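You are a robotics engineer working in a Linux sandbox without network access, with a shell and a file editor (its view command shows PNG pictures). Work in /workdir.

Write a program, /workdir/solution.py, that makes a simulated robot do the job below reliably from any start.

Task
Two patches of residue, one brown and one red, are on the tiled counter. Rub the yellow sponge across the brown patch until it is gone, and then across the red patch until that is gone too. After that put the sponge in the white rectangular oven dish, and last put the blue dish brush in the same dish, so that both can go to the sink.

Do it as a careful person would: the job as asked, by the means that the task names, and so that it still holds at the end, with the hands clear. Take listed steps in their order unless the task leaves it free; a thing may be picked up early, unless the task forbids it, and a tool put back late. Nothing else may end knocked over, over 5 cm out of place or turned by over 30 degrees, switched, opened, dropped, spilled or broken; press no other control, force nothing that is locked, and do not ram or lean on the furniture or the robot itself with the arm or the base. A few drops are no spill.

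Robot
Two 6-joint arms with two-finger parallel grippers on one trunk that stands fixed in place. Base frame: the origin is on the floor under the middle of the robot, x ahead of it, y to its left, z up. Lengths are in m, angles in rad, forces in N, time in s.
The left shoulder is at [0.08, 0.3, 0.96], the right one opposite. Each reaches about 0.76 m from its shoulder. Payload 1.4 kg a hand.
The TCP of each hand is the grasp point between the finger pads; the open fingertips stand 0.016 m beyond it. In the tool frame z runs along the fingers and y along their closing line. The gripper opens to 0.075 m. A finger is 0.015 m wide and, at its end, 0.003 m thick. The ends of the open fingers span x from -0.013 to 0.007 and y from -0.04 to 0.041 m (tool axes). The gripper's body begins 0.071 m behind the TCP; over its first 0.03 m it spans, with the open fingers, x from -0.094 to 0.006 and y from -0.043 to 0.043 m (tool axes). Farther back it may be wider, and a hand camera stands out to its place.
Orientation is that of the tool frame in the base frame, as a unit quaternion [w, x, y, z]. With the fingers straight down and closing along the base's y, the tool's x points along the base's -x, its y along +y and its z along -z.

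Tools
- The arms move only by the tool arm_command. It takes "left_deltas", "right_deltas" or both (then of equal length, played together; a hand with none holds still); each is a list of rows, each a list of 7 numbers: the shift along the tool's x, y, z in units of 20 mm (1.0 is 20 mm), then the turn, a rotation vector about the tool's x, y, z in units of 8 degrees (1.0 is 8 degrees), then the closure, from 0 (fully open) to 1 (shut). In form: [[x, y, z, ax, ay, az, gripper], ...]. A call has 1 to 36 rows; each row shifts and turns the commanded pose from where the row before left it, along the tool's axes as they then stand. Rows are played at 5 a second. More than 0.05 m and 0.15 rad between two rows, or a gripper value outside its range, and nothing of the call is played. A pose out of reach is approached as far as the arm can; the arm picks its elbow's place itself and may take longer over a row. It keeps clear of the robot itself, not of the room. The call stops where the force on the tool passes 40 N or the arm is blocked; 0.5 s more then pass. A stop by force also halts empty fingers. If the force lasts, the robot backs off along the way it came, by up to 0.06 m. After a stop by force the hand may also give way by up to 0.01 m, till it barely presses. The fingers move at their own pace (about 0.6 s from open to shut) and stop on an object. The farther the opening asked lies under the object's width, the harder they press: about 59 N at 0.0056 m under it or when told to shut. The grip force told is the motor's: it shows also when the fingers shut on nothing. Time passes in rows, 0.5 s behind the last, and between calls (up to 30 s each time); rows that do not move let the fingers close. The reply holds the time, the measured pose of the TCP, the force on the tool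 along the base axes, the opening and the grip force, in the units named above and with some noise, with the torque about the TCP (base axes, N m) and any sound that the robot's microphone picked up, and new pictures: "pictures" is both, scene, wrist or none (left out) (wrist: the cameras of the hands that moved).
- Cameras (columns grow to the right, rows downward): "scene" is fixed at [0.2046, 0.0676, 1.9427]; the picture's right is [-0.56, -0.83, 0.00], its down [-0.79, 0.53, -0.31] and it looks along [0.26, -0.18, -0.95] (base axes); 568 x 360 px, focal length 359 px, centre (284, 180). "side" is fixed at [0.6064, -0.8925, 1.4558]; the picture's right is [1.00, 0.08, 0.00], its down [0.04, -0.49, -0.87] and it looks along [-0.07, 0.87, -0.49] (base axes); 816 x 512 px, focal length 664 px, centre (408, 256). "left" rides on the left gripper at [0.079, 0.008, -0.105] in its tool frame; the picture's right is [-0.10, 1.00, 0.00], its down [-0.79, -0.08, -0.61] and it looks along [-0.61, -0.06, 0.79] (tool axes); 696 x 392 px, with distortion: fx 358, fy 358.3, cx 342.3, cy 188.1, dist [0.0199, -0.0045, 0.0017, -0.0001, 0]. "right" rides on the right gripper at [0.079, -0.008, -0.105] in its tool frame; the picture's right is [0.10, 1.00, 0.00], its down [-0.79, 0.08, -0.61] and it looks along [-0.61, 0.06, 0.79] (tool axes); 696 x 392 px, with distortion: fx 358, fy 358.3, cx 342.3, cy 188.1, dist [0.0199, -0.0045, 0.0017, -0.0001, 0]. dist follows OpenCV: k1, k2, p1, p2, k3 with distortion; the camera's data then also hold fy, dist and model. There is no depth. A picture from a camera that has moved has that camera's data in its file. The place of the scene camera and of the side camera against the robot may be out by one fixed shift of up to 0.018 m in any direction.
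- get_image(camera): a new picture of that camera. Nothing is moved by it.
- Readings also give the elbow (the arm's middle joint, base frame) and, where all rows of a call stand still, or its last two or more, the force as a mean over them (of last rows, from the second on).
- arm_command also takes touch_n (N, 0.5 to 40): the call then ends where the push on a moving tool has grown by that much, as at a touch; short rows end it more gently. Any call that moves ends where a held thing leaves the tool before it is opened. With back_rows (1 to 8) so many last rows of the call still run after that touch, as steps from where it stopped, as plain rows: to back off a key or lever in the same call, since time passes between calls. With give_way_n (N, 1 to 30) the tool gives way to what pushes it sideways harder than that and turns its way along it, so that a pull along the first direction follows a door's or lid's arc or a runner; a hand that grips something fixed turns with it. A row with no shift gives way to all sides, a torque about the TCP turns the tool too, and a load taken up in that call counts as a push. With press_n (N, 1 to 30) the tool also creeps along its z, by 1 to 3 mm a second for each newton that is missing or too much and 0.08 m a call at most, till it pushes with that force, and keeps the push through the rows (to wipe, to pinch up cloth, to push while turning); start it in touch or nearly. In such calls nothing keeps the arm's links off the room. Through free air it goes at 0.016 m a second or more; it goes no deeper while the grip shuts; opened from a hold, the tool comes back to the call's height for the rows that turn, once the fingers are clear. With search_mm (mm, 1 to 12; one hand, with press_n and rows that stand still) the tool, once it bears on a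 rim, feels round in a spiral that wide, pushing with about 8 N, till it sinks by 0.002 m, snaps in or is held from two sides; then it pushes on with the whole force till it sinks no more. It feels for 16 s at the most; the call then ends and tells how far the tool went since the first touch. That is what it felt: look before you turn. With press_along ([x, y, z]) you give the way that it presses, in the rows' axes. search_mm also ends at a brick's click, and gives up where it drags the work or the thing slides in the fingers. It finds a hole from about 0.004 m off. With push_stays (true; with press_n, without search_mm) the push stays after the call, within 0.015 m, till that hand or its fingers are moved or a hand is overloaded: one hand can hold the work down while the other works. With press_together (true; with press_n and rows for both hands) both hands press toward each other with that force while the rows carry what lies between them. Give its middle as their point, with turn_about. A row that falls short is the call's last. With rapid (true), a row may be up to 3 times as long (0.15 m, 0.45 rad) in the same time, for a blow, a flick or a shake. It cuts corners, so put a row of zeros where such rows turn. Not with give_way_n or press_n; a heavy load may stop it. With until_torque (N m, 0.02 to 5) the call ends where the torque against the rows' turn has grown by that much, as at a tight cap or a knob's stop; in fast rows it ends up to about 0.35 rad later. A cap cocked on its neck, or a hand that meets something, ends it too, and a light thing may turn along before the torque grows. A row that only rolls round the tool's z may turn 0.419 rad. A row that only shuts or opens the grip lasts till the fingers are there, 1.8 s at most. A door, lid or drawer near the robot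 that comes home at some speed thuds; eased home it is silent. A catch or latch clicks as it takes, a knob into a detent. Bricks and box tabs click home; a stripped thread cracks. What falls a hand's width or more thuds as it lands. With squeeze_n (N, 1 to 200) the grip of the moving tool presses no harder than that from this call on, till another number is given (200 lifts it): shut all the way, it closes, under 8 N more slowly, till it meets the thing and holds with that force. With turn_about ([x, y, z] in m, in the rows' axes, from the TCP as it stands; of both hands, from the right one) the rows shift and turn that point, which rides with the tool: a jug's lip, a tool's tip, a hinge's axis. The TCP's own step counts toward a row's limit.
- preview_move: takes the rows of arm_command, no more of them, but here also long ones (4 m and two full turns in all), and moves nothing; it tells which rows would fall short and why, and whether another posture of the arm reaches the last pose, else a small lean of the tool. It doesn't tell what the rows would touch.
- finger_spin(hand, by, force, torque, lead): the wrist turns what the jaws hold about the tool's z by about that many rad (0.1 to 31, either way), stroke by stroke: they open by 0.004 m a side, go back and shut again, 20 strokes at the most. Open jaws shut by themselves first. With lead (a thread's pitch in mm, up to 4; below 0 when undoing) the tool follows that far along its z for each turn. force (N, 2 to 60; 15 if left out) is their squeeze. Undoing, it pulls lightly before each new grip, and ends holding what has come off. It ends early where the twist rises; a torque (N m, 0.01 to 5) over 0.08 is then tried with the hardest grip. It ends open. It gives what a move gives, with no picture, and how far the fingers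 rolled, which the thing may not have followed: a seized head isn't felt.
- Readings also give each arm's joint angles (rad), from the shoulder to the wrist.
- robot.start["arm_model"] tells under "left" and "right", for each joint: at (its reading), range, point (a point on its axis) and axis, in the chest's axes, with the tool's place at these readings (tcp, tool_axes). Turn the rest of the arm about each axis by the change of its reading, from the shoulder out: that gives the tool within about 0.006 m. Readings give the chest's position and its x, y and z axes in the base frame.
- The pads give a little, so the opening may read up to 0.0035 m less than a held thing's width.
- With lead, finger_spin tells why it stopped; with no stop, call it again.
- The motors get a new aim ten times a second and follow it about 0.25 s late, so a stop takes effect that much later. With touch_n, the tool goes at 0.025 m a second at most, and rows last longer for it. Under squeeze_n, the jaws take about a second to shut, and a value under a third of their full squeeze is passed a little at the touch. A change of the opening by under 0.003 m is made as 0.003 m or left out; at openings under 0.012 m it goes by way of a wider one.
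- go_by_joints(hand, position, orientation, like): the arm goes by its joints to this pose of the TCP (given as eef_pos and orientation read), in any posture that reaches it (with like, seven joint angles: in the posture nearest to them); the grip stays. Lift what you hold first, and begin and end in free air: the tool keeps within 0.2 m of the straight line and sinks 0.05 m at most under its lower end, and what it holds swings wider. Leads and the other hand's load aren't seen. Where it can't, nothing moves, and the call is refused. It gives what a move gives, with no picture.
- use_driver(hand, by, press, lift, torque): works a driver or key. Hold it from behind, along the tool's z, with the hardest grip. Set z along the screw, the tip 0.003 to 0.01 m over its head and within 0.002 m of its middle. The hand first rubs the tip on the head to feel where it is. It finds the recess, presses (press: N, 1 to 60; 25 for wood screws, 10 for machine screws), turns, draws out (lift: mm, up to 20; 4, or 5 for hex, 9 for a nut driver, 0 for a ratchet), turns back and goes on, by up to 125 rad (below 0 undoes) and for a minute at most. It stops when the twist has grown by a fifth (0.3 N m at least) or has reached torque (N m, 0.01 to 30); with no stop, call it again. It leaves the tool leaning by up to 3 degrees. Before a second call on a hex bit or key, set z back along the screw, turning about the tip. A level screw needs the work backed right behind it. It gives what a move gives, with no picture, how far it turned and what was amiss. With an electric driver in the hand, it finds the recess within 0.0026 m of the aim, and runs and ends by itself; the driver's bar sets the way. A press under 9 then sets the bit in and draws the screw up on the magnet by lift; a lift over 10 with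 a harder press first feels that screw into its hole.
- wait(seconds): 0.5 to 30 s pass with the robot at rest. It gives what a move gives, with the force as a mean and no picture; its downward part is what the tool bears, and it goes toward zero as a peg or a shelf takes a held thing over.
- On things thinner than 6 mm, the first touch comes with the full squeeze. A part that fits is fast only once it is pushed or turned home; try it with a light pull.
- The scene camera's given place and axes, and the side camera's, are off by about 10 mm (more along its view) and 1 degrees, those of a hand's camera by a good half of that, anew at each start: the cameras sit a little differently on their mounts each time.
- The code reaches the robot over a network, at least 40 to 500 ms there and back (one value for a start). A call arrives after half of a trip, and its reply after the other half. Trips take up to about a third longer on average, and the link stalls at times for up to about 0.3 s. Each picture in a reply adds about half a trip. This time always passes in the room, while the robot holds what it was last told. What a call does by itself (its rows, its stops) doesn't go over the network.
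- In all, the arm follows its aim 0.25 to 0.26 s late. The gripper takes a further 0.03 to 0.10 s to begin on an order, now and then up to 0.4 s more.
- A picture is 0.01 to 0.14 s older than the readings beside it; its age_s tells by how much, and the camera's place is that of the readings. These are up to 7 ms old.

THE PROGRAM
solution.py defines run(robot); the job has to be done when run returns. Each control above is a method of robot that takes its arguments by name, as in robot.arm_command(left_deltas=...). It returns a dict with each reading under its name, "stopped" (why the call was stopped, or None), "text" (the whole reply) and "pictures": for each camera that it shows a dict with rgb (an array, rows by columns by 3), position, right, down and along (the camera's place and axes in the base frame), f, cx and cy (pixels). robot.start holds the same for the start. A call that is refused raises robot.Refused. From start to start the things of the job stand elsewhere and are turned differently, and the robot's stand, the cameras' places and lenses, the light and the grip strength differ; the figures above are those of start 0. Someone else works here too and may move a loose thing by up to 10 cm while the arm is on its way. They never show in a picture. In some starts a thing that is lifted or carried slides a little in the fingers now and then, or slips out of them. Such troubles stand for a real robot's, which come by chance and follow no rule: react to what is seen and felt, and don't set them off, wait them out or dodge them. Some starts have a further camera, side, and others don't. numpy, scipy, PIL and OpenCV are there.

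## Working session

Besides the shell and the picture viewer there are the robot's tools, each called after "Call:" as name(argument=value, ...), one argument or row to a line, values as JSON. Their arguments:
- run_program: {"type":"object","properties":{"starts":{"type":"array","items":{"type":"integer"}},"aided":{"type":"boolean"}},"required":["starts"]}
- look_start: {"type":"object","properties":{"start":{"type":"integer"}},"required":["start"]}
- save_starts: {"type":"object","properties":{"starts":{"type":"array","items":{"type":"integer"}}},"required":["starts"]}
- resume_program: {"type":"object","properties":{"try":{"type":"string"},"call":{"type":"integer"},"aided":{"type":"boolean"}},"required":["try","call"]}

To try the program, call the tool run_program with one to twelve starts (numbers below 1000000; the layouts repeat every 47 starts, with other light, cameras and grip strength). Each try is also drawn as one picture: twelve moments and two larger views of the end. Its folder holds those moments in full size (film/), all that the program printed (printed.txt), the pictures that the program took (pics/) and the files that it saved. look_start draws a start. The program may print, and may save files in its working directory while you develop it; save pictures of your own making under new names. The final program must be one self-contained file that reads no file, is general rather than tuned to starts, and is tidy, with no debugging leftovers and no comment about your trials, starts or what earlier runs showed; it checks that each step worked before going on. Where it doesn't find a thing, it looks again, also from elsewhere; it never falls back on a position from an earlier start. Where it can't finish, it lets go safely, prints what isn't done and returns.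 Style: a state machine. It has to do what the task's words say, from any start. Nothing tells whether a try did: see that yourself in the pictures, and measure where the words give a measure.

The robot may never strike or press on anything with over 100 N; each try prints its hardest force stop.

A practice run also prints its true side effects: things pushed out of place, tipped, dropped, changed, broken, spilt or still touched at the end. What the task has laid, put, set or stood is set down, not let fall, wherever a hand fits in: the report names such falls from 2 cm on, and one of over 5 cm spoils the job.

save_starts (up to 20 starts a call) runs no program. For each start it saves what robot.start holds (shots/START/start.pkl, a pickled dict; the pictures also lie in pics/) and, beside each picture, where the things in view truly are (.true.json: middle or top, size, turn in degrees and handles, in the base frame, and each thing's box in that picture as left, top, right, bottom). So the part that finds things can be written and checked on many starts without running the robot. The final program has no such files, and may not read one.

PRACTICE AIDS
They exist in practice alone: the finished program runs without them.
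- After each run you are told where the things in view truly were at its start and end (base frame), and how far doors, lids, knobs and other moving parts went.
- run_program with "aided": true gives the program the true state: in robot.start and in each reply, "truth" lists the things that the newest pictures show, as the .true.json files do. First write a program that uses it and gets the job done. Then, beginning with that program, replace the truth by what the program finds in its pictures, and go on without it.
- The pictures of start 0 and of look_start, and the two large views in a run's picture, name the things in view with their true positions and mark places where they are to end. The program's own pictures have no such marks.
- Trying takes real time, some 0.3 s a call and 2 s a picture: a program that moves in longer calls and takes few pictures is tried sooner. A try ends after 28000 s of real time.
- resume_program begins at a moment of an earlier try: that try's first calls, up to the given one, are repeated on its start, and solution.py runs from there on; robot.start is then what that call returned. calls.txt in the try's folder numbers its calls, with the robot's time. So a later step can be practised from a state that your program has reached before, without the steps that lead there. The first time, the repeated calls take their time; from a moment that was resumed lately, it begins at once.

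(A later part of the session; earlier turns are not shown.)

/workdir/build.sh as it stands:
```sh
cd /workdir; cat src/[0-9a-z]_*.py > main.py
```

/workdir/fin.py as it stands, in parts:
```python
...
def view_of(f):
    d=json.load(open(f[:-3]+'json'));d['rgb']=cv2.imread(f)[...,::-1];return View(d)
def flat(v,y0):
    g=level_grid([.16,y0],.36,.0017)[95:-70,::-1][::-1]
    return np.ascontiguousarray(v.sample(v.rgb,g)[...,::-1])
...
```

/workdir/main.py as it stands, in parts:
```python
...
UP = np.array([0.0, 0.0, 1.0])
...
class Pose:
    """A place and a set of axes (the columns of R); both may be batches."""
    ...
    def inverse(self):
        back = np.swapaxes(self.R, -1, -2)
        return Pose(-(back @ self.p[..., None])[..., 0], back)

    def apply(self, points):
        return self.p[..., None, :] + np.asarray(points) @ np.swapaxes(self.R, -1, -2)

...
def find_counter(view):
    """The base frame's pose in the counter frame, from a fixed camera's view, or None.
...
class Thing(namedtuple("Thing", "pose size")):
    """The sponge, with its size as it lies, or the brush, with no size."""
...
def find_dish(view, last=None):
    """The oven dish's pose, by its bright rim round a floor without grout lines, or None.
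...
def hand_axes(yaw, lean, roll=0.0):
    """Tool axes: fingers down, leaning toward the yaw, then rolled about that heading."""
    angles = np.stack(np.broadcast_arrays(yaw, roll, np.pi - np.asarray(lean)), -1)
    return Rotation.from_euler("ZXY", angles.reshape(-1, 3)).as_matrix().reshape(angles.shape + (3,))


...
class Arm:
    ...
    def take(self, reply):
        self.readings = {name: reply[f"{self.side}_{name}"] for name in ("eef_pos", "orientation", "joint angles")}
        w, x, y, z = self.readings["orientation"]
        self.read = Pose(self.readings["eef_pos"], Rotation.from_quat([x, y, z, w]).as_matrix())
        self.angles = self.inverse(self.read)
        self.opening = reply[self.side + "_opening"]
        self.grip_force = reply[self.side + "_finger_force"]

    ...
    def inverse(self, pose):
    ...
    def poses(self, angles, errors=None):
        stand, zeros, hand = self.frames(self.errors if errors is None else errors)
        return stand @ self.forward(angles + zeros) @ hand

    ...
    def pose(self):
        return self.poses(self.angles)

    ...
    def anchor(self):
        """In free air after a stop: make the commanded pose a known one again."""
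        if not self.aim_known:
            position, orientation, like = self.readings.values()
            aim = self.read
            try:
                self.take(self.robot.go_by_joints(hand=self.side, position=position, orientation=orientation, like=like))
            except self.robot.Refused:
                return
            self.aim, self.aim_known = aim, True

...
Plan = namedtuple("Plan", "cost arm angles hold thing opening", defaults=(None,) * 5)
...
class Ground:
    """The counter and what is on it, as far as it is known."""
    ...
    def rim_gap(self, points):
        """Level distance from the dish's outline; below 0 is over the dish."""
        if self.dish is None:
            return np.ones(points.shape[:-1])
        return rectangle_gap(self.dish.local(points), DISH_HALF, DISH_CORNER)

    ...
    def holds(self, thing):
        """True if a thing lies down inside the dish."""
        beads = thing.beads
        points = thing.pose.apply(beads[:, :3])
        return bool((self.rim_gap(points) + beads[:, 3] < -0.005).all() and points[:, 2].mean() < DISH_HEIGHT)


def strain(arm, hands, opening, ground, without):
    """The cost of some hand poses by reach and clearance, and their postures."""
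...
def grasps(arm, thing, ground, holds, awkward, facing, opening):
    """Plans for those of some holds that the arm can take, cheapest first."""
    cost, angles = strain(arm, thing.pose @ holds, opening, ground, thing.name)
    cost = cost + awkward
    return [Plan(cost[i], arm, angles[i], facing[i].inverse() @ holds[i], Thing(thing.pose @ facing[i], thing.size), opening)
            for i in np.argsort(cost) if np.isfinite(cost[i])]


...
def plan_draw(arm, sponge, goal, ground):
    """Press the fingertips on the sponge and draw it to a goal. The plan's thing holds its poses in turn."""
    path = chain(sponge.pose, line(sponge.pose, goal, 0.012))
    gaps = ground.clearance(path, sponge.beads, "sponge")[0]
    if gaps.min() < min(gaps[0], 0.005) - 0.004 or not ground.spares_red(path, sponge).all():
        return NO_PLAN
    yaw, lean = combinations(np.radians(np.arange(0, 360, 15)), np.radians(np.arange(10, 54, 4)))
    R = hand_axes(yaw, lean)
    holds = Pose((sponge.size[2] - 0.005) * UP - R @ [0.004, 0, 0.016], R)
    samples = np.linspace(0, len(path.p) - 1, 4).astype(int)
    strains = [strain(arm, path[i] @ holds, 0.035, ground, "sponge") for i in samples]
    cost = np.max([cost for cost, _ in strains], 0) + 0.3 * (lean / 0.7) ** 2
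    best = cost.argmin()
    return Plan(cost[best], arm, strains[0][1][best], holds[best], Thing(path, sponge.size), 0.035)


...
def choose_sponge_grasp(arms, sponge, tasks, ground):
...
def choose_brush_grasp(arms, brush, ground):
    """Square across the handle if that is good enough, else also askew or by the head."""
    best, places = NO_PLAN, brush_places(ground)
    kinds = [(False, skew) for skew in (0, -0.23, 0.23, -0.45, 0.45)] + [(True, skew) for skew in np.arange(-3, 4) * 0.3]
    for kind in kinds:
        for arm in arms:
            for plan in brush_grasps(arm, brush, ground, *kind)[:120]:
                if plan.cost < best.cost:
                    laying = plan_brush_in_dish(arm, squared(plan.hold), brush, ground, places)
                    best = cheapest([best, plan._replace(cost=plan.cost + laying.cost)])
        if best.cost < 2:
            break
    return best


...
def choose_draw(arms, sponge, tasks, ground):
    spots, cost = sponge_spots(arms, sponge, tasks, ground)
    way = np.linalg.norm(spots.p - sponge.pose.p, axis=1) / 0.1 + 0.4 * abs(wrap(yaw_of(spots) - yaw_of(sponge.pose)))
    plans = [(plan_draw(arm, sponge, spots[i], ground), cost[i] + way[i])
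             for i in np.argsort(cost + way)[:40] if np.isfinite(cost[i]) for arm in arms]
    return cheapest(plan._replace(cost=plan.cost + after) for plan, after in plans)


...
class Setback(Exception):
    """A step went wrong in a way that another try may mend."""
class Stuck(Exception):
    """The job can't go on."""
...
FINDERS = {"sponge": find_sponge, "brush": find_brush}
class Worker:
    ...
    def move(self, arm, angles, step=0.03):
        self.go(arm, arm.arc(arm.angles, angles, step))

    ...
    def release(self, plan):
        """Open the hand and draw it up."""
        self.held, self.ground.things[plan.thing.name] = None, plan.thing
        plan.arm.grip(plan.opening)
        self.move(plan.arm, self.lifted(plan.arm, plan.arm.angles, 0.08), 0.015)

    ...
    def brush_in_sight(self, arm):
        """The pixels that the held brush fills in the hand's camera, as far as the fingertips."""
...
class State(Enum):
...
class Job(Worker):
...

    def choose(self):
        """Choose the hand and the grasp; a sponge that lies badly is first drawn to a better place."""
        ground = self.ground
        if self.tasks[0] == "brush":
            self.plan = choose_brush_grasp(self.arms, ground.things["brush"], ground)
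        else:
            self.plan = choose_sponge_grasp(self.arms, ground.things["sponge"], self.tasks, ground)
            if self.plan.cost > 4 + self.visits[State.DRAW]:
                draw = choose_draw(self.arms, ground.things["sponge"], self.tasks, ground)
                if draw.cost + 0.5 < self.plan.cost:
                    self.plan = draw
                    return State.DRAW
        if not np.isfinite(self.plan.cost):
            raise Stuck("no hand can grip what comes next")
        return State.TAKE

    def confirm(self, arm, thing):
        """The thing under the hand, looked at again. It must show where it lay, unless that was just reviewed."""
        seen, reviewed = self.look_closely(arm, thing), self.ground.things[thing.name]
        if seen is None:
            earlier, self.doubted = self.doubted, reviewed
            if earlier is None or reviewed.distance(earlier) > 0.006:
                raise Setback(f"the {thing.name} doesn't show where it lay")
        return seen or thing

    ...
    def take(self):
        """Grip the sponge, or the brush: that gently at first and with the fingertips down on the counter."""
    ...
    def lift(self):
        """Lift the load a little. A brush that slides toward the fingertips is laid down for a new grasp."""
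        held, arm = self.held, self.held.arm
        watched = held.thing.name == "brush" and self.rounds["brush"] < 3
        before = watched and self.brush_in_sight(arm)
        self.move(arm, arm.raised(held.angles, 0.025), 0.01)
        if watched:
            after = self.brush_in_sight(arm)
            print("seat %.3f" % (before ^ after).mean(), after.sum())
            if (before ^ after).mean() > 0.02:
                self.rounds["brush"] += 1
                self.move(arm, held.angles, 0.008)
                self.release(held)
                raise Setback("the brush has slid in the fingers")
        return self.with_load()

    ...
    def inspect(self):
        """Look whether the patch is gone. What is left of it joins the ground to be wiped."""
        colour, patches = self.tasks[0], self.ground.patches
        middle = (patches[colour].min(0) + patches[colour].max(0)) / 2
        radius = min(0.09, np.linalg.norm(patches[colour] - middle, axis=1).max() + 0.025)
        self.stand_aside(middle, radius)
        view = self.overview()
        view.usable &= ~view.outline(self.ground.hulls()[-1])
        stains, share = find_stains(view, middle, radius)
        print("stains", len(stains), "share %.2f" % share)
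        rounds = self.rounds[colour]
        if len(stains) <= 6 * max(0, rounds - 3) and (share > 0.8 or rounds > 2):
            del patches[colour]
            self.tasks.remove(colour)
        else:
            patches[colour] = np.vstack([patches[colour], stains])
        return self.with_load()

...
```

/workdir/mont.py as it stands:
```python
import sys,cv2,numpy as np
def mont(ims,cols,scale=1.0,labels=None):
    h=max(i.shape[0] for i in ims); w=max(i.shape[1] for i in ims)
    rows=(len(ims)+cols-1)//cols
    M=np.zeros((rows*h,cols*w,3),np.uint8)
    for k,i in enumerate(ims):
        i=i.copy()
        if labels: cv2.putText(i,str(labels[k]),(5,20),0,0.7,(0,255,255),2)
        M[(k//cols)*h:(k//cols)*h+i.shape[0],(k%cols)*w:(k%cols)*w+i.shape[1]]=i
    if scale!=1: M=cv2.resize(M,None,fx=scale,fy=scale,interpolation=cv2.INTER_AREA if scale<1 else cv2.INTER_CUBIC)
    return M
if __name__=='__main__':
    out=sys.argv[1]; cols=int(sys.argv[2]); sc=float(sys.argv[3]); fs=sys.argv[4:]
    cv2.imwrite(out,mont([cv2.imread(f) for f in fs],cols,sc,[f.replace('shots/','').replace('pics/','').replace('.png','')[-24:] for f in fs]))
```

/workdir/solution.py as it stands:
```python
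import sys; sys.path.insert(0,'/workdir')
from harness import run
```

```bash
cd /workdir && for d in runs/020_*; do echo == $d; ls $d | tr '\n' ' '; echo; cat $d/printed.txt | cut -c1-900; done; cat fin.py; python fin.py 020
```

```text
== runs/020_start135
calls.txt film film.png log.pkl notes.txt pics printed.txt solution.py 
<nowipe drop:sponge:0.8 drop:brush:0.5> REVI [l 1.2 l45 r0 o-7] TAKE d3 d2 g7 STOW <drop sponge 0.80 z109> STOW: the sponge isn't in the hand RECO REVI [r 1.3 l15 r4 o-3] TAKE d3 d4 g6 STOW REVI [r 0.2 l24 r0 o7 s-0] TAKE d2 d1 g43 seat 0.000 11638 STOW <drop brush 0.50 z128> STOW: the brush isn't in the hand RECO REVI [r 0.1 l21 r0 o7 s-0] TAKE dNone TAKE: the brush doesn't show where it lay RECO REVI [r 0.1 l21 r0 o7 s-0] TAKE dNone dNone g38 seat 0.001 10424 STOW REVI Done: t=178
== runs/020_start137
calls.txt film film.png log.pkl notes.txt pics printed.txt solution.py 
<nowipe drop:sponge:0.5 drop:brush:0.8> REVI [l 3.2 l24 r-0 o-4] TAKE d5 d3 g7 STOW SET_   [call 32: heard: thud] <drop sponge 0.50 z112> SET_ASIDE: the sponge isn't in the hand RECO REVI [r 0.9 l42 r0 o-7] TAKE d1 d3 g7 STOW REVI [r 0.4 l24 r-0 o3 s-0] TAKE d2 d1 g42 seat 0.001 25557 STOW <drop brush 0.80 z124> STOW: the brush isn't in the hand RECO REVI [r 0.3 l24 r-0 o-12 s-0] TAKE d3 dS g42 seat 0.002 19147 STOW REVI Done: t=184
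== runs/020_start138
calls.txt film film.png log.pkl notes.txt pics printed.txt solution.py 
<nowipe drop:sponge:0.65 drop:brush:0.65> REVI [r 0.3 l21 r0 o-4] TAKE d2 d2 g6 STOW <drop sponge 0.65 z115> STOW: the sponge isn't in the hand RECO REVI Stopped, as no hand can grip what comes next. Not done: put the sponge in the dish; put the brush in the dish. t=69
== runs/020_start139
calls.txt film film.png log.pkl notes.txt pics printed.txt solution.py 
<nowipe drop:sponge:0.7 drop:brush:0.7> REVI [l 2.5 l48 r-4 o-7] TAKE d2 d3 g5 STOW <drop sponge 0.70 z129> STOW: the sponge isn't in the hand RECO REVI [r 1.5 l45 r4 o-7] TAKE dS dNone TAKE: the sponge doesn't show where it lay RECO REVI [r 1.7 l45 r4 o-7] TAKE dS dNone g9 STOW REVI [r 2.1 l39 r0 o41 s-0] TAKE d2 d2 g42 seat 0.001 1615 STOW <drop brush 0.70 z123> STOW: the brush isn't in the hand RECO REVI Stopped, as no hand can grip what comes next. Not done: put the brush in the dish. t=183
== runs/020_start141
calls.txt film film.png log.pkl notes.txt pics printed.txt solution.py 
<nowipe drop:sponge:0.6 drop:brush:0.6> REVI [l 1.8 l22 r-0 o1] DRAW d3 REVI [r 0.7 l36 r0 o-6] TAKE d3 d3 g6 STOW <drop sponge 0.60 z106> STOW: the sponge isn't in the hand RECO REVI [l 0.9 l34 r0 o0] DRAW d6 REVI [l 0.9 l34 r0 o0] DRAW d6 REVI [l 0.9 l34 r0 o0] DRAW d8 REVI [l 0.9 l34 r0 o-0] DRAW d6 REVI [l 0.9 l34 r0 o-0] DRAW d7 REVI [l 0.9 l34 r0 o-0] DRAW d6 REVI [l 0.9 l34 r0 o0] DRAW d7 REVI [l 0.9 l34 r0 o-0] DRAW d6 REVI [l 0.9 l34 r0 o-0] DRAW d7 REVI [l 0.9 l34 r0 o-0] DRAW d5 REVI [l 0.9 l34 r0 o-0] DRAW d5 REVI [l 0.9 l34 r0 o-0] DRAW d7 REVI [r 4.1 l27 r-4 o-5] TAKE d7 d1 g9 STOW REVI [r 1.0 l42 r0 o28 s-0] TAKE d3 d2 g38 seat 0.000 0 STOW <drop brush 0.60 z127> STOW: the brush isn't in the hand RECO REVI [r 1.0 l42 r0 o28 s-0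] TAKE dNone TAKE: the brush doesn't show where it lay RECO REVI [r 1.0 l42 r0 o28 s-0] TAKE dNone dNone g59 seat 0.000 0 STOW REVI Done: t=529
== runs/020_start142
calls.txt film film.png log.pkl notes.txt pics printed.txt solution.py 
<nowipe drop:sponge:0.95 drop:brush:0.95> REVI [l 3.8 l42 r-4 o-17] TAKE d2 d0 g6 STOW <drop sponge 0.95 z120> STOW: the sponge isn't in the hand RECO REVI [r 0.4 l24 r-0 o-4] TAKE d2 d4 g6 STOW REVI [r 1.2 l27 r0 o44 s-0] TAKE d1 d0 g50 seat 0.002 28972 STOW <drop brush 0.95 z115> STOW: the brush isn't in the hand RECO REVI [r 0.9 l24 r-0 o31 s-0] TAKE d5 d3 g48 seat 0.013 33595 STOW REVI Done: t=183
# rectified last scene picture of some runs
import sys,glob,json,cv2,re
from main import *
from mont import mont
def view_of(f):
    d=json.load(open(f[:-3]+'json'));d['rgb']=cv2.imread(f)[...,::-1];return View(d)
def flat(v,y0):
    g=level_grid([.16,y0],.36,.0017)[95:-70,::-1][::-1]
    return np.ascontiguousarray(v.sample(v.rgb,g)[...,::-1])
if __name__=='__main__':
    ims=[];lab=[]
    for pre in sys.argv[1:]:
        for r in sorted(glob.glob('runs/%s*'%pre),key=lambda r:int(r.split('start')[1])):
            fs=sorted(glob.glob(r+'/pics/*scene.png'));v0=view_of(fs[0]);find_counter(v0)
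            v=view_of(fs[-1]);v.pose=v0.pose;d=find_dish(v);ims.append(flat(v,(d.p[1] if d else -.05)+.14));lab.append(r.split('start')[1])
    cv2.imwrite('v/fin.png',mont(ims,3 if len(ims)!=4 else 2,1,lab))
```

View /workdir/v/fin.png

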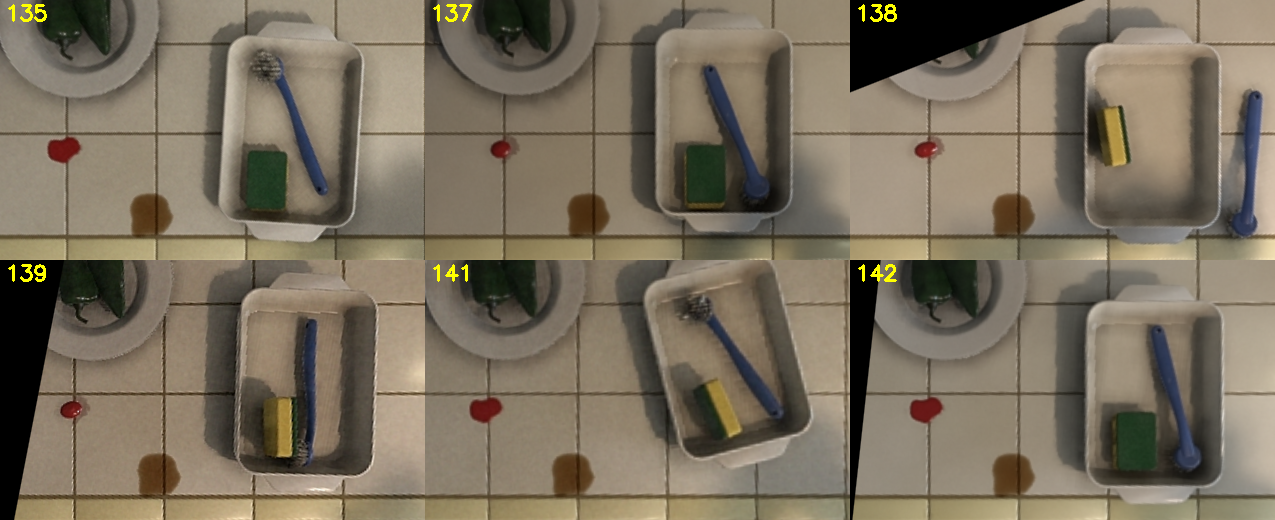

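```bash
cd /workdir && grep -n "dish\|close" runs/020_start141/notes.txt | cut -c1-200 | head -30; ls runs/020_start141/pics | tr '\n' ' '; cat mont.py
```

```text
8: 22  48.4  dish [222.4 -89.4   0. ] 14 {'sponge': '[150. 166.   0.] 101', 'brush': '[ 220. -310.    0.] -11'} ['sponge', 'brush']
14: 25  59.4  close [150. 166.   0.] 101 -> [151. 167.   0.] 102
18: 31  73.8  dish [222.4 -89.4   0. ] 14 {'sponge': '[131. 113.   0.] 51', 'brush': '[ 220. -310.    0.] -11'} ['sponge', 'brush']
24: 34  83.1  close [131. 113.   0.] 51 -> [130. 114.   0.] 49
26: 36  85.4  close [130. 114.   0.] 49 -> [130. 115.   0.] 51
38: 48 108.6  dish [222.4 -89.4   0. ] 14 {'sponge': '[125.  47.   0.] 46', 'brush': '[ 220. -310.    0.] -11'} ['sponge', 'brush']
44: 51 118.7  close [125.  47.   0.] 46 -> [129.  43.   0.] 45
48: 59 134.2  dish [222.4 -89.4   0. ] 14 {'sponge': '[128.  50.   0.] 44', 'brush': '[ 220. -310.    0.] -11'} ['sponge', 'brush']
54: 62 143.9  close [128.  50.   0.] 44 -> [131.  46.   0.] 43
58: 68 157.4  dish [222.4 -89.4   0. ] 14 {'sponge': '[127.  51.   0.] 45', 'brush': '[ 220. -310.    0.] -11'} ['sponge', 'brush']
64: 71 167.0  close [127.  51.   0.] 45 -> [131.  47.   0.] 43
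68: 77 180.7  dish [222.4 -89.4   0. ] 14 {'sponge': '[127.  51.   0.] -138', 'brush': '[ 220. -310.    0.] -11'} ['sponge', 'brush']
74: 80 190.8  close [127.  51.   0.] -138 -> [130.  47.   0.] -139
78: 86 204.3  dish [222.4 -89.4   0. ] 14 {'sponge': '[127.  52.   0.] -138', 'brush': '[ 220. -310.    0.] -11'} ['sponge', 'brush']
84: 89 214.2  close [127.  52.   0.] -138 -> [131.  48.   0.] -140
88: 95 227.6  dish [222.4 -89.4   0. ] 14 {'sponge': '[128.  52.   0.] -138', 'brush': '[ 220. -310.    0.] -11'} ['sponge', 'brush']
94: 98 237.6  close [128.  52.   0.] -138 -> [131.  48.   0.] -139
98:104 251.2  dish [222.4 -89.4   0. ] 14 {'sponge': '[128.  52.   0.] 43', 'brush': '[ 220. -310.    0.] -11'} ['sponge', 'brush']
104:107 260.7  close [128.  52.   0.] 43 -> [132.  48.   0.] 42
108:113 274.3  dish [222.4 -89.4   0. ] 14 {'sponge': '[129.  53.   0.] -139', 'brush': '[ 220. -310.    0.] -11'} ['sponge', 'brush']
114:116 284.0  close [129.  53.   0.] -139 -> [132.  49.   0.] -140
118:123 298.4  dish [222.4 -89.4   0. ] 14 {'sponge': '[128.  54.   0.] -141', 'brush': '[ 220. -310.    0.] -11'} ['sponge', 'brush']
124:126 308.2  close [128.  54.   0.] -141 -> [132.  49.   0.] -142
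128:132 321.6  dish [222.4 -89.4   0. ] 14 {'sponge': '[129.  54.   0.] -142', 'brush': '[ 220. -310.    0.] -11'} ['sponge', 'brush']
134:135 331.0  close [129.  54.   0.] -142 -> [132.  50.   0.] -142
138:143 346.8  dish [222.4 -89.4   0. ] 14 {'sponge': '[130.  56.   0.] -143', 'brush': '[ 220. -310.    0.] -11'} ['sponge', 'brush']
144:146 356.4  close [130.  56.   0.] -143 -> [133.  52.   0.] -143
148:152 370.2  dish [222.4 -89.4   0. ] 14 {'sponge': '[130.  56.   0.] -141', 'brush': '[ 220. -310.    0.] -11'} ['sponge', 'brush']
154:155 379.9  close [130.  56.   0.] -141 -> [133.  52.   0.] -142
158:161 393.7  dish [222.4 -89.4   0. ] 14 {'sponge': '[131.  57.   0.] -142', 'brush': '[ 220. -310.    0.] -11'} ['sponge', 'brush']
000_left.json 000_left.png 000_right.json 000_right.png 000_scene.json 000_scene.png 000_side.json 000_side.png 001_scene.json 001_scene.png 004_left.json 004_left.png 007_left.json 007_left.png 010_left.json 010_left.png 012_left.json 012_left.png 017_right.json 017_right.png 020_right.json 020_right.png 023_right.json 023_right.png 025_right.json 025_right.png 028_scene.json 028_scene.png 032_left.json 032_left.png 041_scene.json 041_scene.png 045_right.json 045_right.png 047_right.json 047_right.png 063_scene.json 063_scene.png 067_left.json 067_left.png 077_scene.json 077_scene.png 081_left.json 081_left.png 088_scene.json 088_scene.png 092_left.json 092_left.png 099_scene.json 099_scene.png 103_left.json 103_left.png 110_scene.json 110_scene.png 113_left.json 113_left.png 120_scene.json 120_scene.png 123_left.json 123_left.png 130_scene.json 130_scene.png 133_left.json 133_left.png 140_scene.json 140_scene.png 143_left.json 143_left.png 151_scene.json 151_scene.png 154_left.json 154_left.png 161_scene.json 161_scene.png 164_left.json 164_left.png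 173_scene.json 173_scene.png 176_left.json 176_left.png 183_scene.json 183_scene.png 186_left.json 186_left.png 193_scene.json 193_scene.png 196_right.json 196_right.png 198_right.json 198_right.png 206_scene.json 206_scene.png 212_scene.json 212_scene.png 215_right.json 215_right.png 217_right.json 217_right.png 223_right.json 223_right.png 225_right.json 225_right.png 235_scene.json 235_scene.png 238_right.json 238_right.png 239_scene.json 239_scene.png 242_scene.json 242_scene.png 245_right.json 245_right.png 246_scene.json 246_scene.png 248_right.json 248_right.png 249_scene.json 249_scene.png 255_right.json 255_right.png 257_right.json 257_right.png 259_scene.json 259_scene.png 267_scene.json 267_scene.png import sys,cv2,numpy as np
def mont(ims,cols,scale=1.0,labels=None):
    h=max(i.shape[0] for i in ims); w=max(i.shape[1] for i in ims)
    rows=(len(ims)+cols-1)//cols
    M=np.zeros((rows*h,cols*w,3),np.uint8)
    for k,i in enumerate(ims):
        i=i.copy()
        if labels: cv2.putText(i,str(labels[k]),(5,20),0,0.7,(0,255,255),2)
        M[(k//cols)*h:(k//cols)*h+i.shape[0],(k%cols)*w:(k%cols)*w+i.shape[1]]=i
    if scale!=1: M=cv2.resize(M,None,fx=scale,fy=scale,interpolation=cv2.INTER_AREA if scale<1 else cv2.INTER_CUBIC)
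    return M
if __name__=='__main__':
    out=sys.argv[1]; cols=int(sys.argv[2]); sc=float(sys.argv[3]); fs=sys.argv[4:]
    cv2.imwrite(out,mont([cv2.imread(f) for f in fs],cols,sc,[f.replace('shots/','').replace('pics/','').replace('.png','')[-24:] for f in fs]))
```

```bash
cd /workdir && python - <<'E'
import cv2,numpy as np
from mont import mont
r='runs/020_start141/pics/'
ims=[cv2.imread(r+f+'.png') for f in('067_left','081_left','186_left','196_right')]
cv2.imwrite('v/a.png',mont(ims,2,.8))
E
```

```text
(no output)
```

View /workdir/v/a.png

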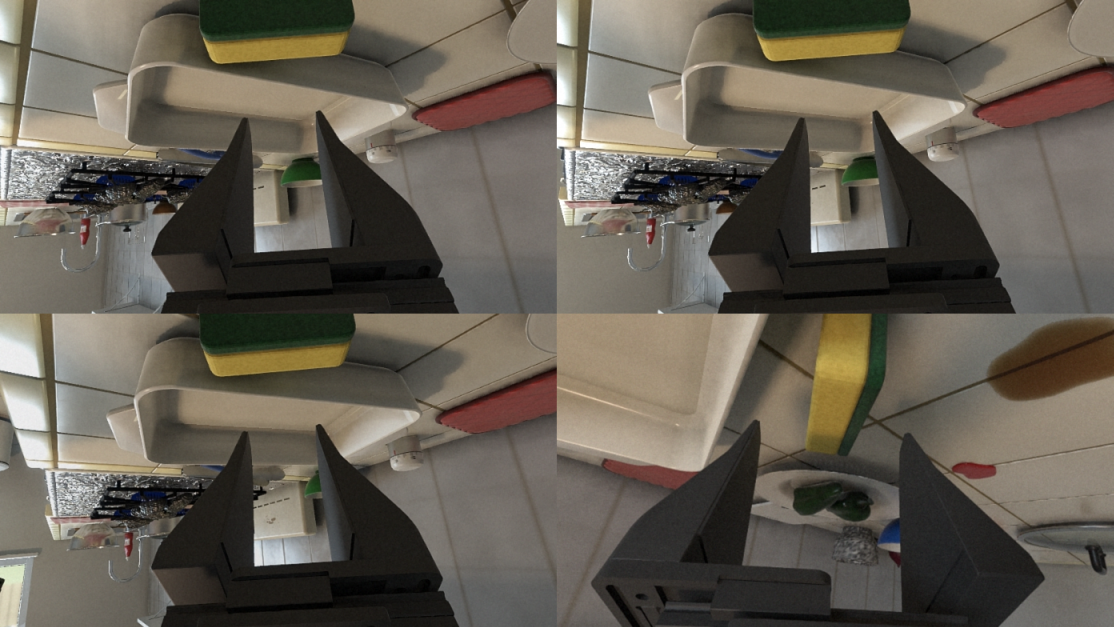

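```bash
cd /workdir && cat > t33.py <<'E'
import sys,glob
from fin import *
for r in sys.argv[1:]:
    fs=sorted(glob.glob(r+'/pics/*scene.png'));v0=view_of(fs[0]);find_counter(v0)
    v=view_of(fs[-1]);v.pose=v0.pose;g=Ground();g.dish=find_dish(v)
    for n,f in FINDERS.items():
        t=f(v,g)
        if t is None: print(r,n,None);continue
        g.things[n]=t;b=t.beads;p=t.pose.apply(b[:,:3])
        print(r,n,t.size,(t.pose.p*1000).round(),'margin %.1f'%(-(g.rim_gap(p)+b[:,3]).max()*1000),g.holds(t))
E
python t33.py runs/020_* ; grep -n "dish" runs/020_start138/notes.txt runs/020_start139/notes.txt | cut -c1-220
```

```text
runs/020_start135 sponge [0.09  0.06  0.032] [ 89. -37.   6.] margin 30.4 True
runs/020_start135 brush None [187. -87.  18.] margin 10.6 True
runs/020_start137 sponge [0.09  0.06  0.032] [ 95. -34.   6.] margin 33.6 True
runs/020_start137 brush None [164. -83.   6.] margin 29.1 True
runs/020_start138 sponge [0.09  0.032 0.06 ] [ 167. -152.    6.] margin 25.9 True
runs/020_start138 brush None [ 122. -385.    0.] margin -80.8 False
runs/020_start139 sponge [0.09  0.06  0.032] [117. -38.   6.] margin 32.6 True
runs/020_start139 brush None [174. -83.  13.] margin 14.6 True
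runs/020_start141 sponge [0.09  0.032 0.06 ] [142. -76.   6.] margin 30.6 True
runs/020_start141 brush None [ 231. -111.    6.] margin 31.7 True
runs/020_start142 sponge [0.09  0.06  0.032] [ 93. -37.   6.] margin 31.9 True
runs/020_start142 brush None [ 164. -103.    6.] margin 22.3 True
runs/020_start138/notes.txt:7: 12  28.0  dish [ 165. -215.    0.] 0 {'sponge': '[174.  43.   0.] 89', 'brush': '[ 122. -385.    0.] 173'} ['sponge', 'brush']
runs/020_start138/notes.txt:27: 29  68.8  dish [ 165. -215.    0.] 0 {'sponge': '[ 167. -152.    6.] -170', 'brush': '[ 122. -385.    0.] 173'} ['sponge', 'brush']
runs/020_start138/notes.txt:30: 29  68.8 Stopped, as no hand can grip what comes next. Not done: put the sponge in the dish; put the brush in the dish.
runs/020_start139/notes.txt:8: 24  50.2  dish [185.9 -70.5   0. ] -2 {'sponge': '[159. 158.   0.] 125', 'brush': '[ 147. -264.    0.] 174'} ['sponge', 'brush']
runs/020_start139/notes.txt:28: 42  86.6  dish [185.9 -70.5   0. ] -2 {'sponge': '[117. -30.   6.] 170', 'brush': '[ 147. -264.    0.] 174'} ['sponge', 'brush']
runs/020_start139/notes.txt:41: 53 106.1  dish [185.9 -70.5   0. ] -2 {'sponge': '[116. -30.   6.] 169', 'brush': '[ 146. -264.    0.] 173'} ['sponge', 'brush']
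runs/020_start139/notes.txt:59: 73 140.8  dish [185.9 -70.5   0. ] -2 {'sponge': '[116. -32.   6.] -172', 'brush': '[ 147. -264.    0.] 174'} ['brush']
runs/020_start139/notes.txt:80: 97 182.8  dish [185.9 -70.5   0. ] -2 {'sponge': '[117. -38.   6.] -170', 'brush': '[174. -83.  13.] 4'} ['brush']
runs/020_start139/notes.txt:83: 97 182.8 Stopped, as no hand can grip what comes next. Not done: put the brush in the dish.
```

```bash
cd /workdir && python - <<'E'
import re
p='src/e_job.py';s=open(p).read()
old=s[s.index('    def choose(self):'):s.index('    def confirm(self, arm, thing):')]
new='''    def choose(self):
        """Choose the hand and the grasp; a sponge that lies badly is first drawn to a better place."""
        ground, task = self.ground, self.tasks[0]
        if task == "brush":
            self.plan = choose_brush_grasp(self.arms, ground.things["brush"], ground)
        else:
            self.plan = choose_sponge_grasp(self.arms, ground.things["sponge"], self.tasks, ground)
        if task in FINDERS and ground.holds(ground.things[task]) and self.plan.cost > 3:
            print(f"The {task} has fallen into the dish. It is hard to get at, so it stays as it lies.")
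            self.laid.add(task)
            return State.REVIEW
        if task != "brush" and self.plan.cost > 4 + 2 * self.visits[State.DRAW]:
            draw = choose_draw(self.arms, ground.things["sponge"], self.tasks, ground)
            if draw.cost + 0.5 < self.plan.cost:
                self.plan = draw
                return State.DRAW
        if not np.isfinite(self.plan.cost):
            raise Stuck("no hand can grip what comes next")
        return State.TAKE

'''
s=s.replace(old,new)
s=s.replace('''        if watched:
            after = self.brush_in_sight(arm)
            print("seat %.3f" % (before ^ after).mean(), after.sum())
            if (before ^ after).mean() > 0.02:
                self.rounds["brush"] += 1
                self.move(arm, held.angles, 0.008)
                self.release(held)
                raise Setback("the brush has slid in the fingers")
''','''        if watched and (before ^ self.brush_in_sight(arm)).mean() > 0.02:
            self.rounds["brush"] += 1
            self.move(arm, held.angles, 0.008)
            self.release(held)
            raise Setback("the brush has slid in the fingers")
''')
s=s.replace('''        print("stains", len(stains), "share %.2f" % share)
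''','')
open(p,'w').write(s)
p='src/d_plan.py';s=open(p).read()
s=s.replace('''    R = hand_axes(yaw, lean)
    holds = Pose((sponge.size[2] - 0.005) * UP - R @ [0.004, 0, 0.016], R)
''','''    R, opening = hand_axes(yaw, lean), sponge.size[1] - 0.025
    holds = Pose((sponge.size[2] - 0.005) * UP - R @ [0.004, 0, 0.016], R)
''').replace('strain(arm, path[i] @ holds, 0.035, ground, "sponge")','strain(arm, path[i] @ holds, opening, ground, "sponge")').replace('Thing(path, sponge.size), 0.035)','Thing(path, sponge.size), opening)')
open(p,'w').write(s)
E
sh build.sh; cat src/a_view.py; awk 'length>120{print FILENAME": "FNR": "length}' src/*.py; python -m pyflakes main.py 2>&1 | head
```

```text
# --------------------------------------------------------------------------
# Geometry and cameras
#
# Everything is planned in the counter frame: z = 0 is the tiled top, x = 0 the
# grout line behind the front trim, and x runs from there to the wall.
# --------------------------------------------------------------------------

UP = np.array([0.0, 0.0, 1.0])


def turn(rotvec):
    rotvec = np.asarray(rotvec, float)
    return Rotation.from_rotvec(rotvec.reshape(-1, 3)).as_matrix().reshape(rotvec.shape + (3,))


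def turn_of(matrix):
    return Rotation.from_matrix(matrix).as_rotvec()


def heading(angle):
    return np.stack([np.cos(angle), np.sin(angle), 0.0 * angle], -1)


def wrap(angle, period=2 * np.pi):
    return (angle + period / 2) % period - period / 2


class Pose:
    """A place and a set of axes (the columns of R); both may be batches."""

    def __init__(self, p, R):
        self.p, self.R = np.asarray(p, float), np.asarray(R, float)

    def __matmul__(self, other):
        return Pose(self.p + (self.R @ other.p[..., None])[..., 0], self.R @ other.R)

    def __getitem__(self, index):
        return Pose(self.p[index], self.R[index])

    def inverse(self):
        back = np.swapaxes(self.R, -1, -2)
        return Pose(-(back @ self.p[..., None])[..., 0], back)

    def apply(self, points):
        return self.p[..., None, :] + np.asarray(points) @ np.swapaxes(self.R, -1, -2)

    def local(self, points):
        return (np.asarray(points) - self.p) @ self.R

    def shifted(self, shift):
        p = self.p + shift
        return Pose(p, np.broadcast_to(self.R, p.shape + (3,)))


def lying(x, y, yaw, floor=0.0):
    x, y, yaw, floor = np.broadcast_arrays(x, y, yaw, floor)
    return Pose(np.stack([x, y, floor], -1), turn(yaw[..., None] * UP))


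def yaw_of(pose):
    return np.arctan2(pose.R[..., 1, 0], pose.R[..., 0, 0])


def chain(*paths):
    return Pose(np.concatenate([a.p.reshape(-1, 3) for a in paths]),
                np.concatenate([a.R.reshape(-1, 3, 3) for a in paths]))


def line(start, end, step):
    """Evenly spaced poses after start, up to end."""
    twist = turn_of(start.R.T @ end.R)
    count = int(max(1, np.ceil(np.linalg.norm(end.p - start.p) / step), np.ceil(np.linalg.norm(twist) / 0.13)))
    part = np.arange(1, count + 1)[:, None] / count
    return Pose(start.p + part * (end.p - start.p), start.R @ turn(part * twist))


def combinations(*choices):
    """All combinations of the choices, as one flat array for each."""
    return [grid.ravel() for grid in np.meshgrid(*choices, indexing="ij")]


def rounded_rectangle(half, radius, count):
    """Points and outward normals round the corners of a rectangle."""
    angles = (np.arange(4)[:, None] + np.linspace(0, 1, count)).ravel() * np.pi / 2
    normals = heading(angles)[:, :2]
    signs = np.repeat([[1, 1], [-1, 1], [-1, -1], [1, -1]], count, 0)
    return signs * (half - radius) + radius * normals, normals


def rectangle_gap(points, half, radius):
    """Level distance of points from a rounded rectangle round the origin; below 0 is inside."""
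    over = abs(points[..., :2]) - half + radius
    return np.linalg.norm(np.maximum(over, 0), axis=-1) + np.minimum(over.max(-1), 0) - radius


def block(size):
    """Points on the edges of a box with rounded corners that lies on the origin."""
    ring = rounded_rectangle(size[:2] / 2, 0.006, 3)[0]
    return np.array([[x, y, z] for x, y in ring for z in (0.001, size[2] - 0.001)])


class View:
    """An undistorted picture with its camera's pose."""

    def __init__(self, picture):
        self.f = picture["f"]
        self.centre = np.array([picture["cx"], picture["cy"]]) - 0.5
        self.rgb = np.ascontiguousarray(picture["rgb"], dtype=np.uint8)
        if "dist" in picture:
            lens = np.array([[self.f, 0, self.centre[0]], [0, picture["fy"], self.centre[1]], [0, 0, 1]])
            ideal = np.array([[self.f, 0, self.centre[0]], [0, self.f, self.centre[1]], [0, 0, 1]])
            maps = cv2.initUndistortRectifyMap(lens, np.array(picture["dist"], float), None, ideal,
                                               self.rgb.shape[1::-1], cv2.CV_32FC1)
            self.rgb = cv2.remap(self.rgb, *maps, cv2.INTER_LINEAR, borderMode=cv2.BORDER_REPLICATE)
        axes = np.column_stack([picture["right"], picture["down"], picture["along"]])
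        self.given = Pose(picture["position"], turn(turn_of(axes)))
        self.pose = self.given
        self.usable = np.ones(self.rgb.shape[:2], bool)
        self.pixels = np.moveaxis(np.indices(self.usable.shape)[::-1], 0, -1).astype(float)

    def project(self, points):
        local = self.pose.local(points)
        return self.centre + self.f * local[..., :2] / np.maximum(local[..., 2:], 1e-4)

    def on_level(self, pixels, height):
        flat = (np.asarray(pixels) - self.centre) / self.f
        rays = np.concatenate([flat, np.ones_like(flat[..., :1])], -1) @ self.pose.R.T
        return self.pose.p + rays * ((height - self.pose.p[2]) / np.minimum(rays[..., 2], -1e-3))[..., None]

    def sample(self, image, points, outside=0):
        """Values of a picture-sized array where the points (rows x columns x 3) show."""
        pixels = np.clip(self.project(points), -1e4, 1e4).astype(np.float32)
        return cv2.remap(image, pixels[..., 0], pixels[..., 1], cv2.INTER_LINEAR, borderValue=outside)

    def outline(self, points, grow=0):
        """The pixels that the hull of some points covers."""
        mask = np.zeros(self.rgb.shape[:2], np.uint8)
        ahead = points[self.pose.local(points)[:, 2] > 0.01]
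        if len(ahead) > 2:
            hull = cv2.convexHull(np.clip(self.project(ahead), -2e4, 2e4).round().astype(np.int32))
            cv2.fillConvexPoly(mask, hull, 1)
        return cv2.dilate(mask, np.ones((2 * grow + 1,) * 2, np.uint8)) > 0

    def sees(self, points):
        return self.sample(self.usable.astype(np.float32), points) > 0.99


def level_grid(middle, half, step, height=0.0):
    """Points of a level square; rows run along x and columns along y."""
    span = np.arange(-half, half + step / 2, step)
    return np.stack(np.broadcast_arrays(middle[0] + span[:, None], middle[1] + span[None, :], height), -1)


# --------------------------------------------------------------------------
# Finding a camera's true pose from the grout lines
# --------------------------------------------------------------------------

def grout_points(view, grid):
    """Thin dark lines on a level grid: their points, normals (x, y) and contrast."""
    step = grid[1, 0, 0] - grid[0, 0, 0]
    grey = np.log(view.rgb.astype(np.float32).mean(2) + 6)
    flat = cv2.GaussianBlur(view.sample(grey, grid), (0, 0), 0.0016 / step)
    wide = cv2.GaussianBlur(flat, (0, 0), 0.0016 / step)
    dx, dy = np.gradient(wide)
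    (dxx, dxy), dyy = np.gradient(dx), np.gradient(dy, axis=1)
    smooth = lambda a: cv2.GaussianBlur(a, (0, 0), 0.002 / step)
    angle = 0.5 * np.arctan2(2 * smooth(dxy), smooth(dxx - dyy))
    nx, ny = np.cos(angle), np.sin(angle)
    rows, cols = np.indices(flat.shape, np.float32)
    beside = lambda d: cv2.remap(flat, cols + np.float32(d) * ny, rows + np.float32(d) * nx, cv2.INTER_LINEAR)
    before, after = beside(-1), beside(1)
    left, right = beside(-0.007 / step), beside(0.007 / step)
    contrast = np.minimum(left, right) - flat
    size = 2 * int(0.01 / step) + 1
    seen = cv2.erode(view.sees(grid).astype(np.uint8), np.ones((size, size), np.uint8)) > 0
    keep = seen & (flat < before) & (flat <= after) & (contrast > 0.06) & (abs(left - right) < 0.3)
    offset = 0.5 * (before - after)[keep] / (before + after - 2 * flat)[keep]
    normals = np.column_stack([nx[keep], ny[keep]])
    points = grid[keep]
    points[:, :2] += normals * (offset * step)[:, None]
    return points, normals, contrast[keep]


def nearest_line(value, family):
    """The nearest grout line of constant x (family 0) or constant y (family 1)."""
    across = FRONT_ROW + TILE * np.maximum(np.round((value - FRONT_ROW) / TILE), 0)
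    across = np.where(value < FRONT_ROW / 2, 0.0, across)
    return np.where(family == 0, across, TILE * np.round(value / TILE))


def fit_to_grout(view, grid, pivot, prior, tries=1):
    """Move view.pose, turning about the pivot, until its grout lines lie on the tiling.

    prior is the covariance of the pose's error (three shifts, three turns). Returns
    the change, the covariance left and the fit's merit, or None if too little fits.
    """
    points, normals, contrast = grout_points(view, grid)
    keep = (abs(normals).max(1) > 0.93) & (points[:, 0] > -0.04) & (contrast > 0.1)
    pick = np.flatnonzero(keep)[::max(1, keep.sum() // 600)]
    if len(pick) < 50:
        return None
    family = abs(normals[pick]).argmax(1)
    rays = points[pick] - view.pose.p
    rays /= np.linalg.norm(rays, axis=1)[:, None]
    lever, index, stiffness = view.pose.p - pivot, np.arange(len(pick)), np.linalg.inv(prior)

    def misses(changes):
        """For each of some pose changes, how far each point is off its line, in pixels."""
        R = turn(changes[:, 3:])
        eye = pivot + changes[:, :3] + R @ lever
        turned = rays @ np.swapaxes(R, 1, 2)
        reach = eye[:, 2:] / np.maximum(-turned[..., 2], 0.02)
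        along = reach * turned[:, index, family]
        value = eye[:, family] + along
        footprint = reach / view.f * np.hypot(1, along / eye[:, 2:])
        return (value - nearest_line(value, family)) / np.hypot(footprint, 0.0005)

    def merit(changes, width):
        return np.exp(-0.5 * (misses(changes) / width) ** 2).sum(1) - 3 * (changes @ stiffness * changes).sum(1)

    def settle(change):
        for width in (14, 10, 7, 5, 3.5, 2.5, 2, 1.5, 1.2, 1.2):
            trial = misses(change + np.vstack([np.zeros(6), 1e-5 * np.eye(6)]))
            slope = np.clip((trial[1:] - trial[0]).T / 1e-5, -3000, 3000)
            weight = 0.2 / width ** 2 / (1 + (trial[0] / width) ** 2) ** 2
            normal = slope.T @ (slope * weight[:, None]) + stiffness
            change = change - np.linalg.solve(normal, slope.T @ (weight * trial[0]) + stiffness @ change)
        return change, np.linalg.inv(normal), merit(change[None], 1.5)[0]

    guesses = np.random.default_rng(0).multivariate_normal(np.zeros(6), prior, 50 * tries)
    guesses = np.vstack([np.zeros(6), guesses[np.argsort(-merit(guesses, 8))[:tries - 1]]])
    change, covariance, worth = max(map(settle, guesses), key=lambda found: found[2])
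    on_line = abs(misses(change[None])[0]) < 2
    if worth < 40 or on_line.mean() < 0.35:
        return None
    R = turn(change[3:])
    view.pose = Pose(pivot + change[:3] + R @ lever, R @ view.pose.R)
    return change, covariance, worth


def find_counter(view):
    """The base frame's pose in the counter frame, from a fixed camera's view, or None.

    The tiling gives the counter's turn and, but for whole tiles, its place. Of these
    candidates, the right one has the yellow trim before its first row.
    """
    view.pose = view.given.shifted(-COUNTER_HEIGHT * UP)
    below = view.on_level(view.centre, 0.0)
    points, normals, contrast = grout_points(view, level_grid(below, 0.8, 0.002))
    weight = np.clip(contrast - 0.08, 0, 0.2)
    colour = cv2.GaussianBlur(view.rgb.astype(np.float32), (0, 0), 0.7)
    yellow = np.log((colour[..., 0] + colour[..., 1] + 10) / (2 * colour[..., 2] + 10))
    strips = np.stack(np.broadcast_arrays(np.array([[-0.02], [0.025]]), np.arange(-0.6, 0.6, 0.01), 0.0), -1)

    def beat(angle):
        across = abs(normals @ heading(angle)[:2]) > 0.97
        return (weight[across] * np.exp(2j * np.pi * (points[across] @ heading(angle)) / TILE)).sum()

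    def try_out(angle, row):
        inward, along = heading(angle), heading(angle + np.pi / 2)
        front = np.angle(beat(angle)) / (2 * np.pi) * TILE - FRONT_ROW + row * TILE
        side = np.angle(beat(angle + np.pi / 2)) / (2 * np.pi) * TILE
        side += TILE * np.round((below @ along - side) / TILE)
        view.pose = Pose(front * inward + side * along + COUNTER_HEIGHT * UP, turn(angle * UP)).inverse() @ view.given
        middle = view.on_level(view.centre, 0.0)
        grid = level_grid([0.3, middle[1]], 0.6, 0.002)[140:-140]
        fit = fit_to_grout(view, grid, middle, np.diag([0.012] * 3 + [0.02] * 3) ** 2, 4)
        tone, light = view.sample(yellow, strips), view.sample(colour[..., 1], strips)
        shown = view.sees(strips).all(0) & (light.min(0) > 0.5 * np.median(view.sample(colour[..., 1], grid[20:200])))
        return 0.0 if fit is None else fit[2] * np.clip(tone[0] - tone[1], -0.15, 0.15)[shown].sum(), view.pose

    angles = np.radians(np.arange(-45, 45, 0.5))
    square = angles[np.argmax([abs(beat(a)) * abs(beat(a + np.pi / 2)) for a in angles])]
    facing = [angle for angle in square + np.pi / 2 * np.arange(-1, 2) if abs(angle) < 1.1]
    merit, view.pose = max((try_out(angle, row) for angle in facing for row in range(3, 6)), key=lambda found: found[0])
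    if merit < 1000:
        return None
    R = turn(turn_of(view.pose.R @ view.given.R.T) * UP)
    return Pose((view.pose.p - R @ view.given.p) * [1, 1, 0] - COUNTER_HEIGHT * UP, R)


src/c_arm.py: 176: 121
src/d_plan.py: 147: 125
src/d_plan.py: 315: 121
python3.13: No module named pyflakes
```

```bash
cd /workdir && python - <<'E'
def rep(p,a,b):
    s=open(p).read();assert s.count(a)==1,(p,a);open(p,'w').write(s.replace(a,b))
rep('src/c_arm.py','''                self.take(self.robot.go_by_joints(hand=self.side, position=position, orientation=orientation, like=like))
            except self.robot.Refused:
                return
''','''                reply = self.robot.go_by_joints(hand=self.side, position=position, orientation=orientation, like=like)
            except self.robot.Refused:
                return
            self.take(reply)
''')
rep('src/d_plan.py','''    cost = cost + awkward
    return [Plan(cost[i], arm, angles[i], facing[i].inverse() @ holds[i], Thing(thing.pose @ facing[i], thing.size), opening)
''','''    cost, holds, poses = cost + awkward, facing.inverse() @ holds, thing.pose @ facing
    return [Plan(cost[i], arm, angles[i], holds[i], Thing(poses[i], thing.size), opening)
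''')
rep('src/d_plan.py','''    kinds = [(False, skew) for skew in (0, -0.23, 0.23, -0.45, 0.45)] + [(True, skew) for skew in np.arange(-3, 4) * 0.3]
    for kind in kinds:
''','''    by_handle = [(False, skew) for skew in (0, -0.23, 0.23, -0.45, 0.45)]
    for kind in by_handle + [(True, skew) for skew in np.arange(-3, 4) * 0.3]:
''')
rep('src/a_view.py','''    smooth = lambda a: cv2.GaussianBlur(a, (0, 0), 0.002 / step)
    angle = 0.5 * np.arctan2(2 * smooth(dxy), smooth(dxx - dyy))
    nx, ny = np.cos(angle), np.sin(angle)
    rows, cols = np.indices(flat.shape, np.float32)
    beside = lambda d: cv2.remap(flat, cols + np.float32(d) * ny, rows + np.float32(d) * nx, cv2.INTER_LINEAR)
    before, after = beside(-1), beside(1)
    left, right = beside(-0.007 / step), beside(0.007 / step)
''','''    angle = 0.5 * np.arctan2(*(cv2.GaussianBlur(bend, (0, 0), 0.002 / step) for bend in (2 * dxy, dxx - dyy)))
    nx, ny = np.cos(angle), np.sin(angle)
    rows, cols = np.indices(flat.shape, np.float32)
    before, after, left, right = (cv2.remap(flat, cols + way * ny, rows + way * nx, cv2.INTER_LINEAR)
                                  for way in np.float32([-1, 1, -0.007 / step, 0.007 / step]))
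''')
E
sh build.sh; awk 'length>120{print FILENAME": "FNR": "length}' src/*.py
cat > lint.py <<'E'
import ast,re,collections
src=open('main.py').read();t=ast.parse(src)
words=collections.Counter(re.findall(r'[A-Za-z_]\w*',src))
for n in ast.walk(t):
    if isinstance(n,(ast.FunctionDef,ast.ClassDef)) and words[n.name]<2: print('unused def',n.name)
    if isinstance(n,ast.FunctionDef):
        st={x.id for x in ast.walk(n) if isinstance(x,ast.Name) and isinstance(x.ctx,ast.Store)}|{a.arg for a in n.args.args}
        ld={x.id for x in ast.walk(n) if isinstance(x,ast.Name) and isinstance(x.ctx,ast.Load)}
        u=st-ld-{'_','self'}
        if u: print(n.name,u)
for n in t.body:
    for x in ast.walk(n) if isinstance(n,ast.Assign) else []:
        if isinstance(x,ast.Name) and isinstance(x.ctx,ast.Store) and words[x.id]<2: print('unused const',x.id)
E
python lint.py; python t33.py runs/020_start135; cat t19.py | head -40
```

```text
unused def __matmul__
unused def __getitem__
unused def survey
unused def review
unused def choose
unused def inspect
unused def set_aside
unused def stow
unused def recover
runs/020_start135 sponge [0.09  0.06  0.032] [ 89. -37.   6.] margin 30.4 True
runs/020_start135 brush None [187. -87.  18.] margin 10.6 True
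from sc import *
import time,sys
np.set_printoptions(precision=0,suppress=True,linewidth=200)
S=scenes()
def world(s):
    v,b,t,d=S[s];dd,_=load(s)
    class Rb: start=dd
    v.pixels=np.moveaxis(np.indices(v.usable.shape)[::-1],0,-1).astype(float)
    arms=[Arm(Rb,h,b) for h in('left','right')]
    v.usable[:]=True
    for a in arms:
        for l in a.limbs(a.angles): v.usable&=~v.outline(l,2)
    g=Ground();g.dish=find_dish(v)
    sp=find_sponge(v,g);T=tpose(t,'sponge',b);off=sp.pose.p-T.p;off[2]=0
    TD=tpose(t,'oven dish',b).shifted(off);TD.p[2]=0
    note=''
    if g.dish is None or np.linalg.norm(g.dish.p-TD.p)>.02: note+='DISH ';g.dish=TD
    g.things['sponge']=sp;br=find_brush(v,g);TB=tpose(t,'dish brush',b).shifted(off);TB.p[2]=0
    if br is None or br.distance(Thing(TB,None))>.02: note+='BRUSH ';br=Thing(TB,None)
    g.things['brush']=br
    v.usable[:]=True
    g.patches={c:find_patch(v,c,sp.pose.p) for c in('brown','red')}
    for a in arms:
        for l in a.limbs(a.angles): v.usable&=~v.outline(l,2)
    g.map_clutter(v)
    return g,[a for a in arms if a.foot[0]>-.55],note
def desc(p): 
    if p.arm is None: return 'NONE'
    return '%s %.1f l%.0f r%.0f o%.0f'%(p.arm.side[0],p.cost,np.degrees(np.arctan2(abs(p.hold.R[2,0]),-p.hold.R[2,2])),np.degrees(np.arcsin(p.hold.R[2,1])),p.hold.p[0]*1000)+' s%.0f'%np.degrees(np.arctan(-p.hold.R[0,1]/p.hold.R[1,1]))
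def sim(g,arms):
    tasks=['brown','red','sponge'];o='';held=None
    for it in range(12):
        sp=g.things['sponge']
        if not tasks: break
        if held is None:
            p=choose_sponge_grasp(arms,sp,tasks,g);o+=' G['+desc(p)+']'
            if p.cost>4:
                dr=choose_draw(arms,sp,tasks,g)
                if dr.cost+.5<p.cost: o+=' DRAW[%s]'%desc(dr);g.things['sponge']=Thing(dr.thing.pose[-1],sp.size);continue
            if p.arm is None: return o+' FAIL'
```

```bash
cd /workdir && cp main.py solution.py && python -c "import solution"
```

```text
(no output)
```

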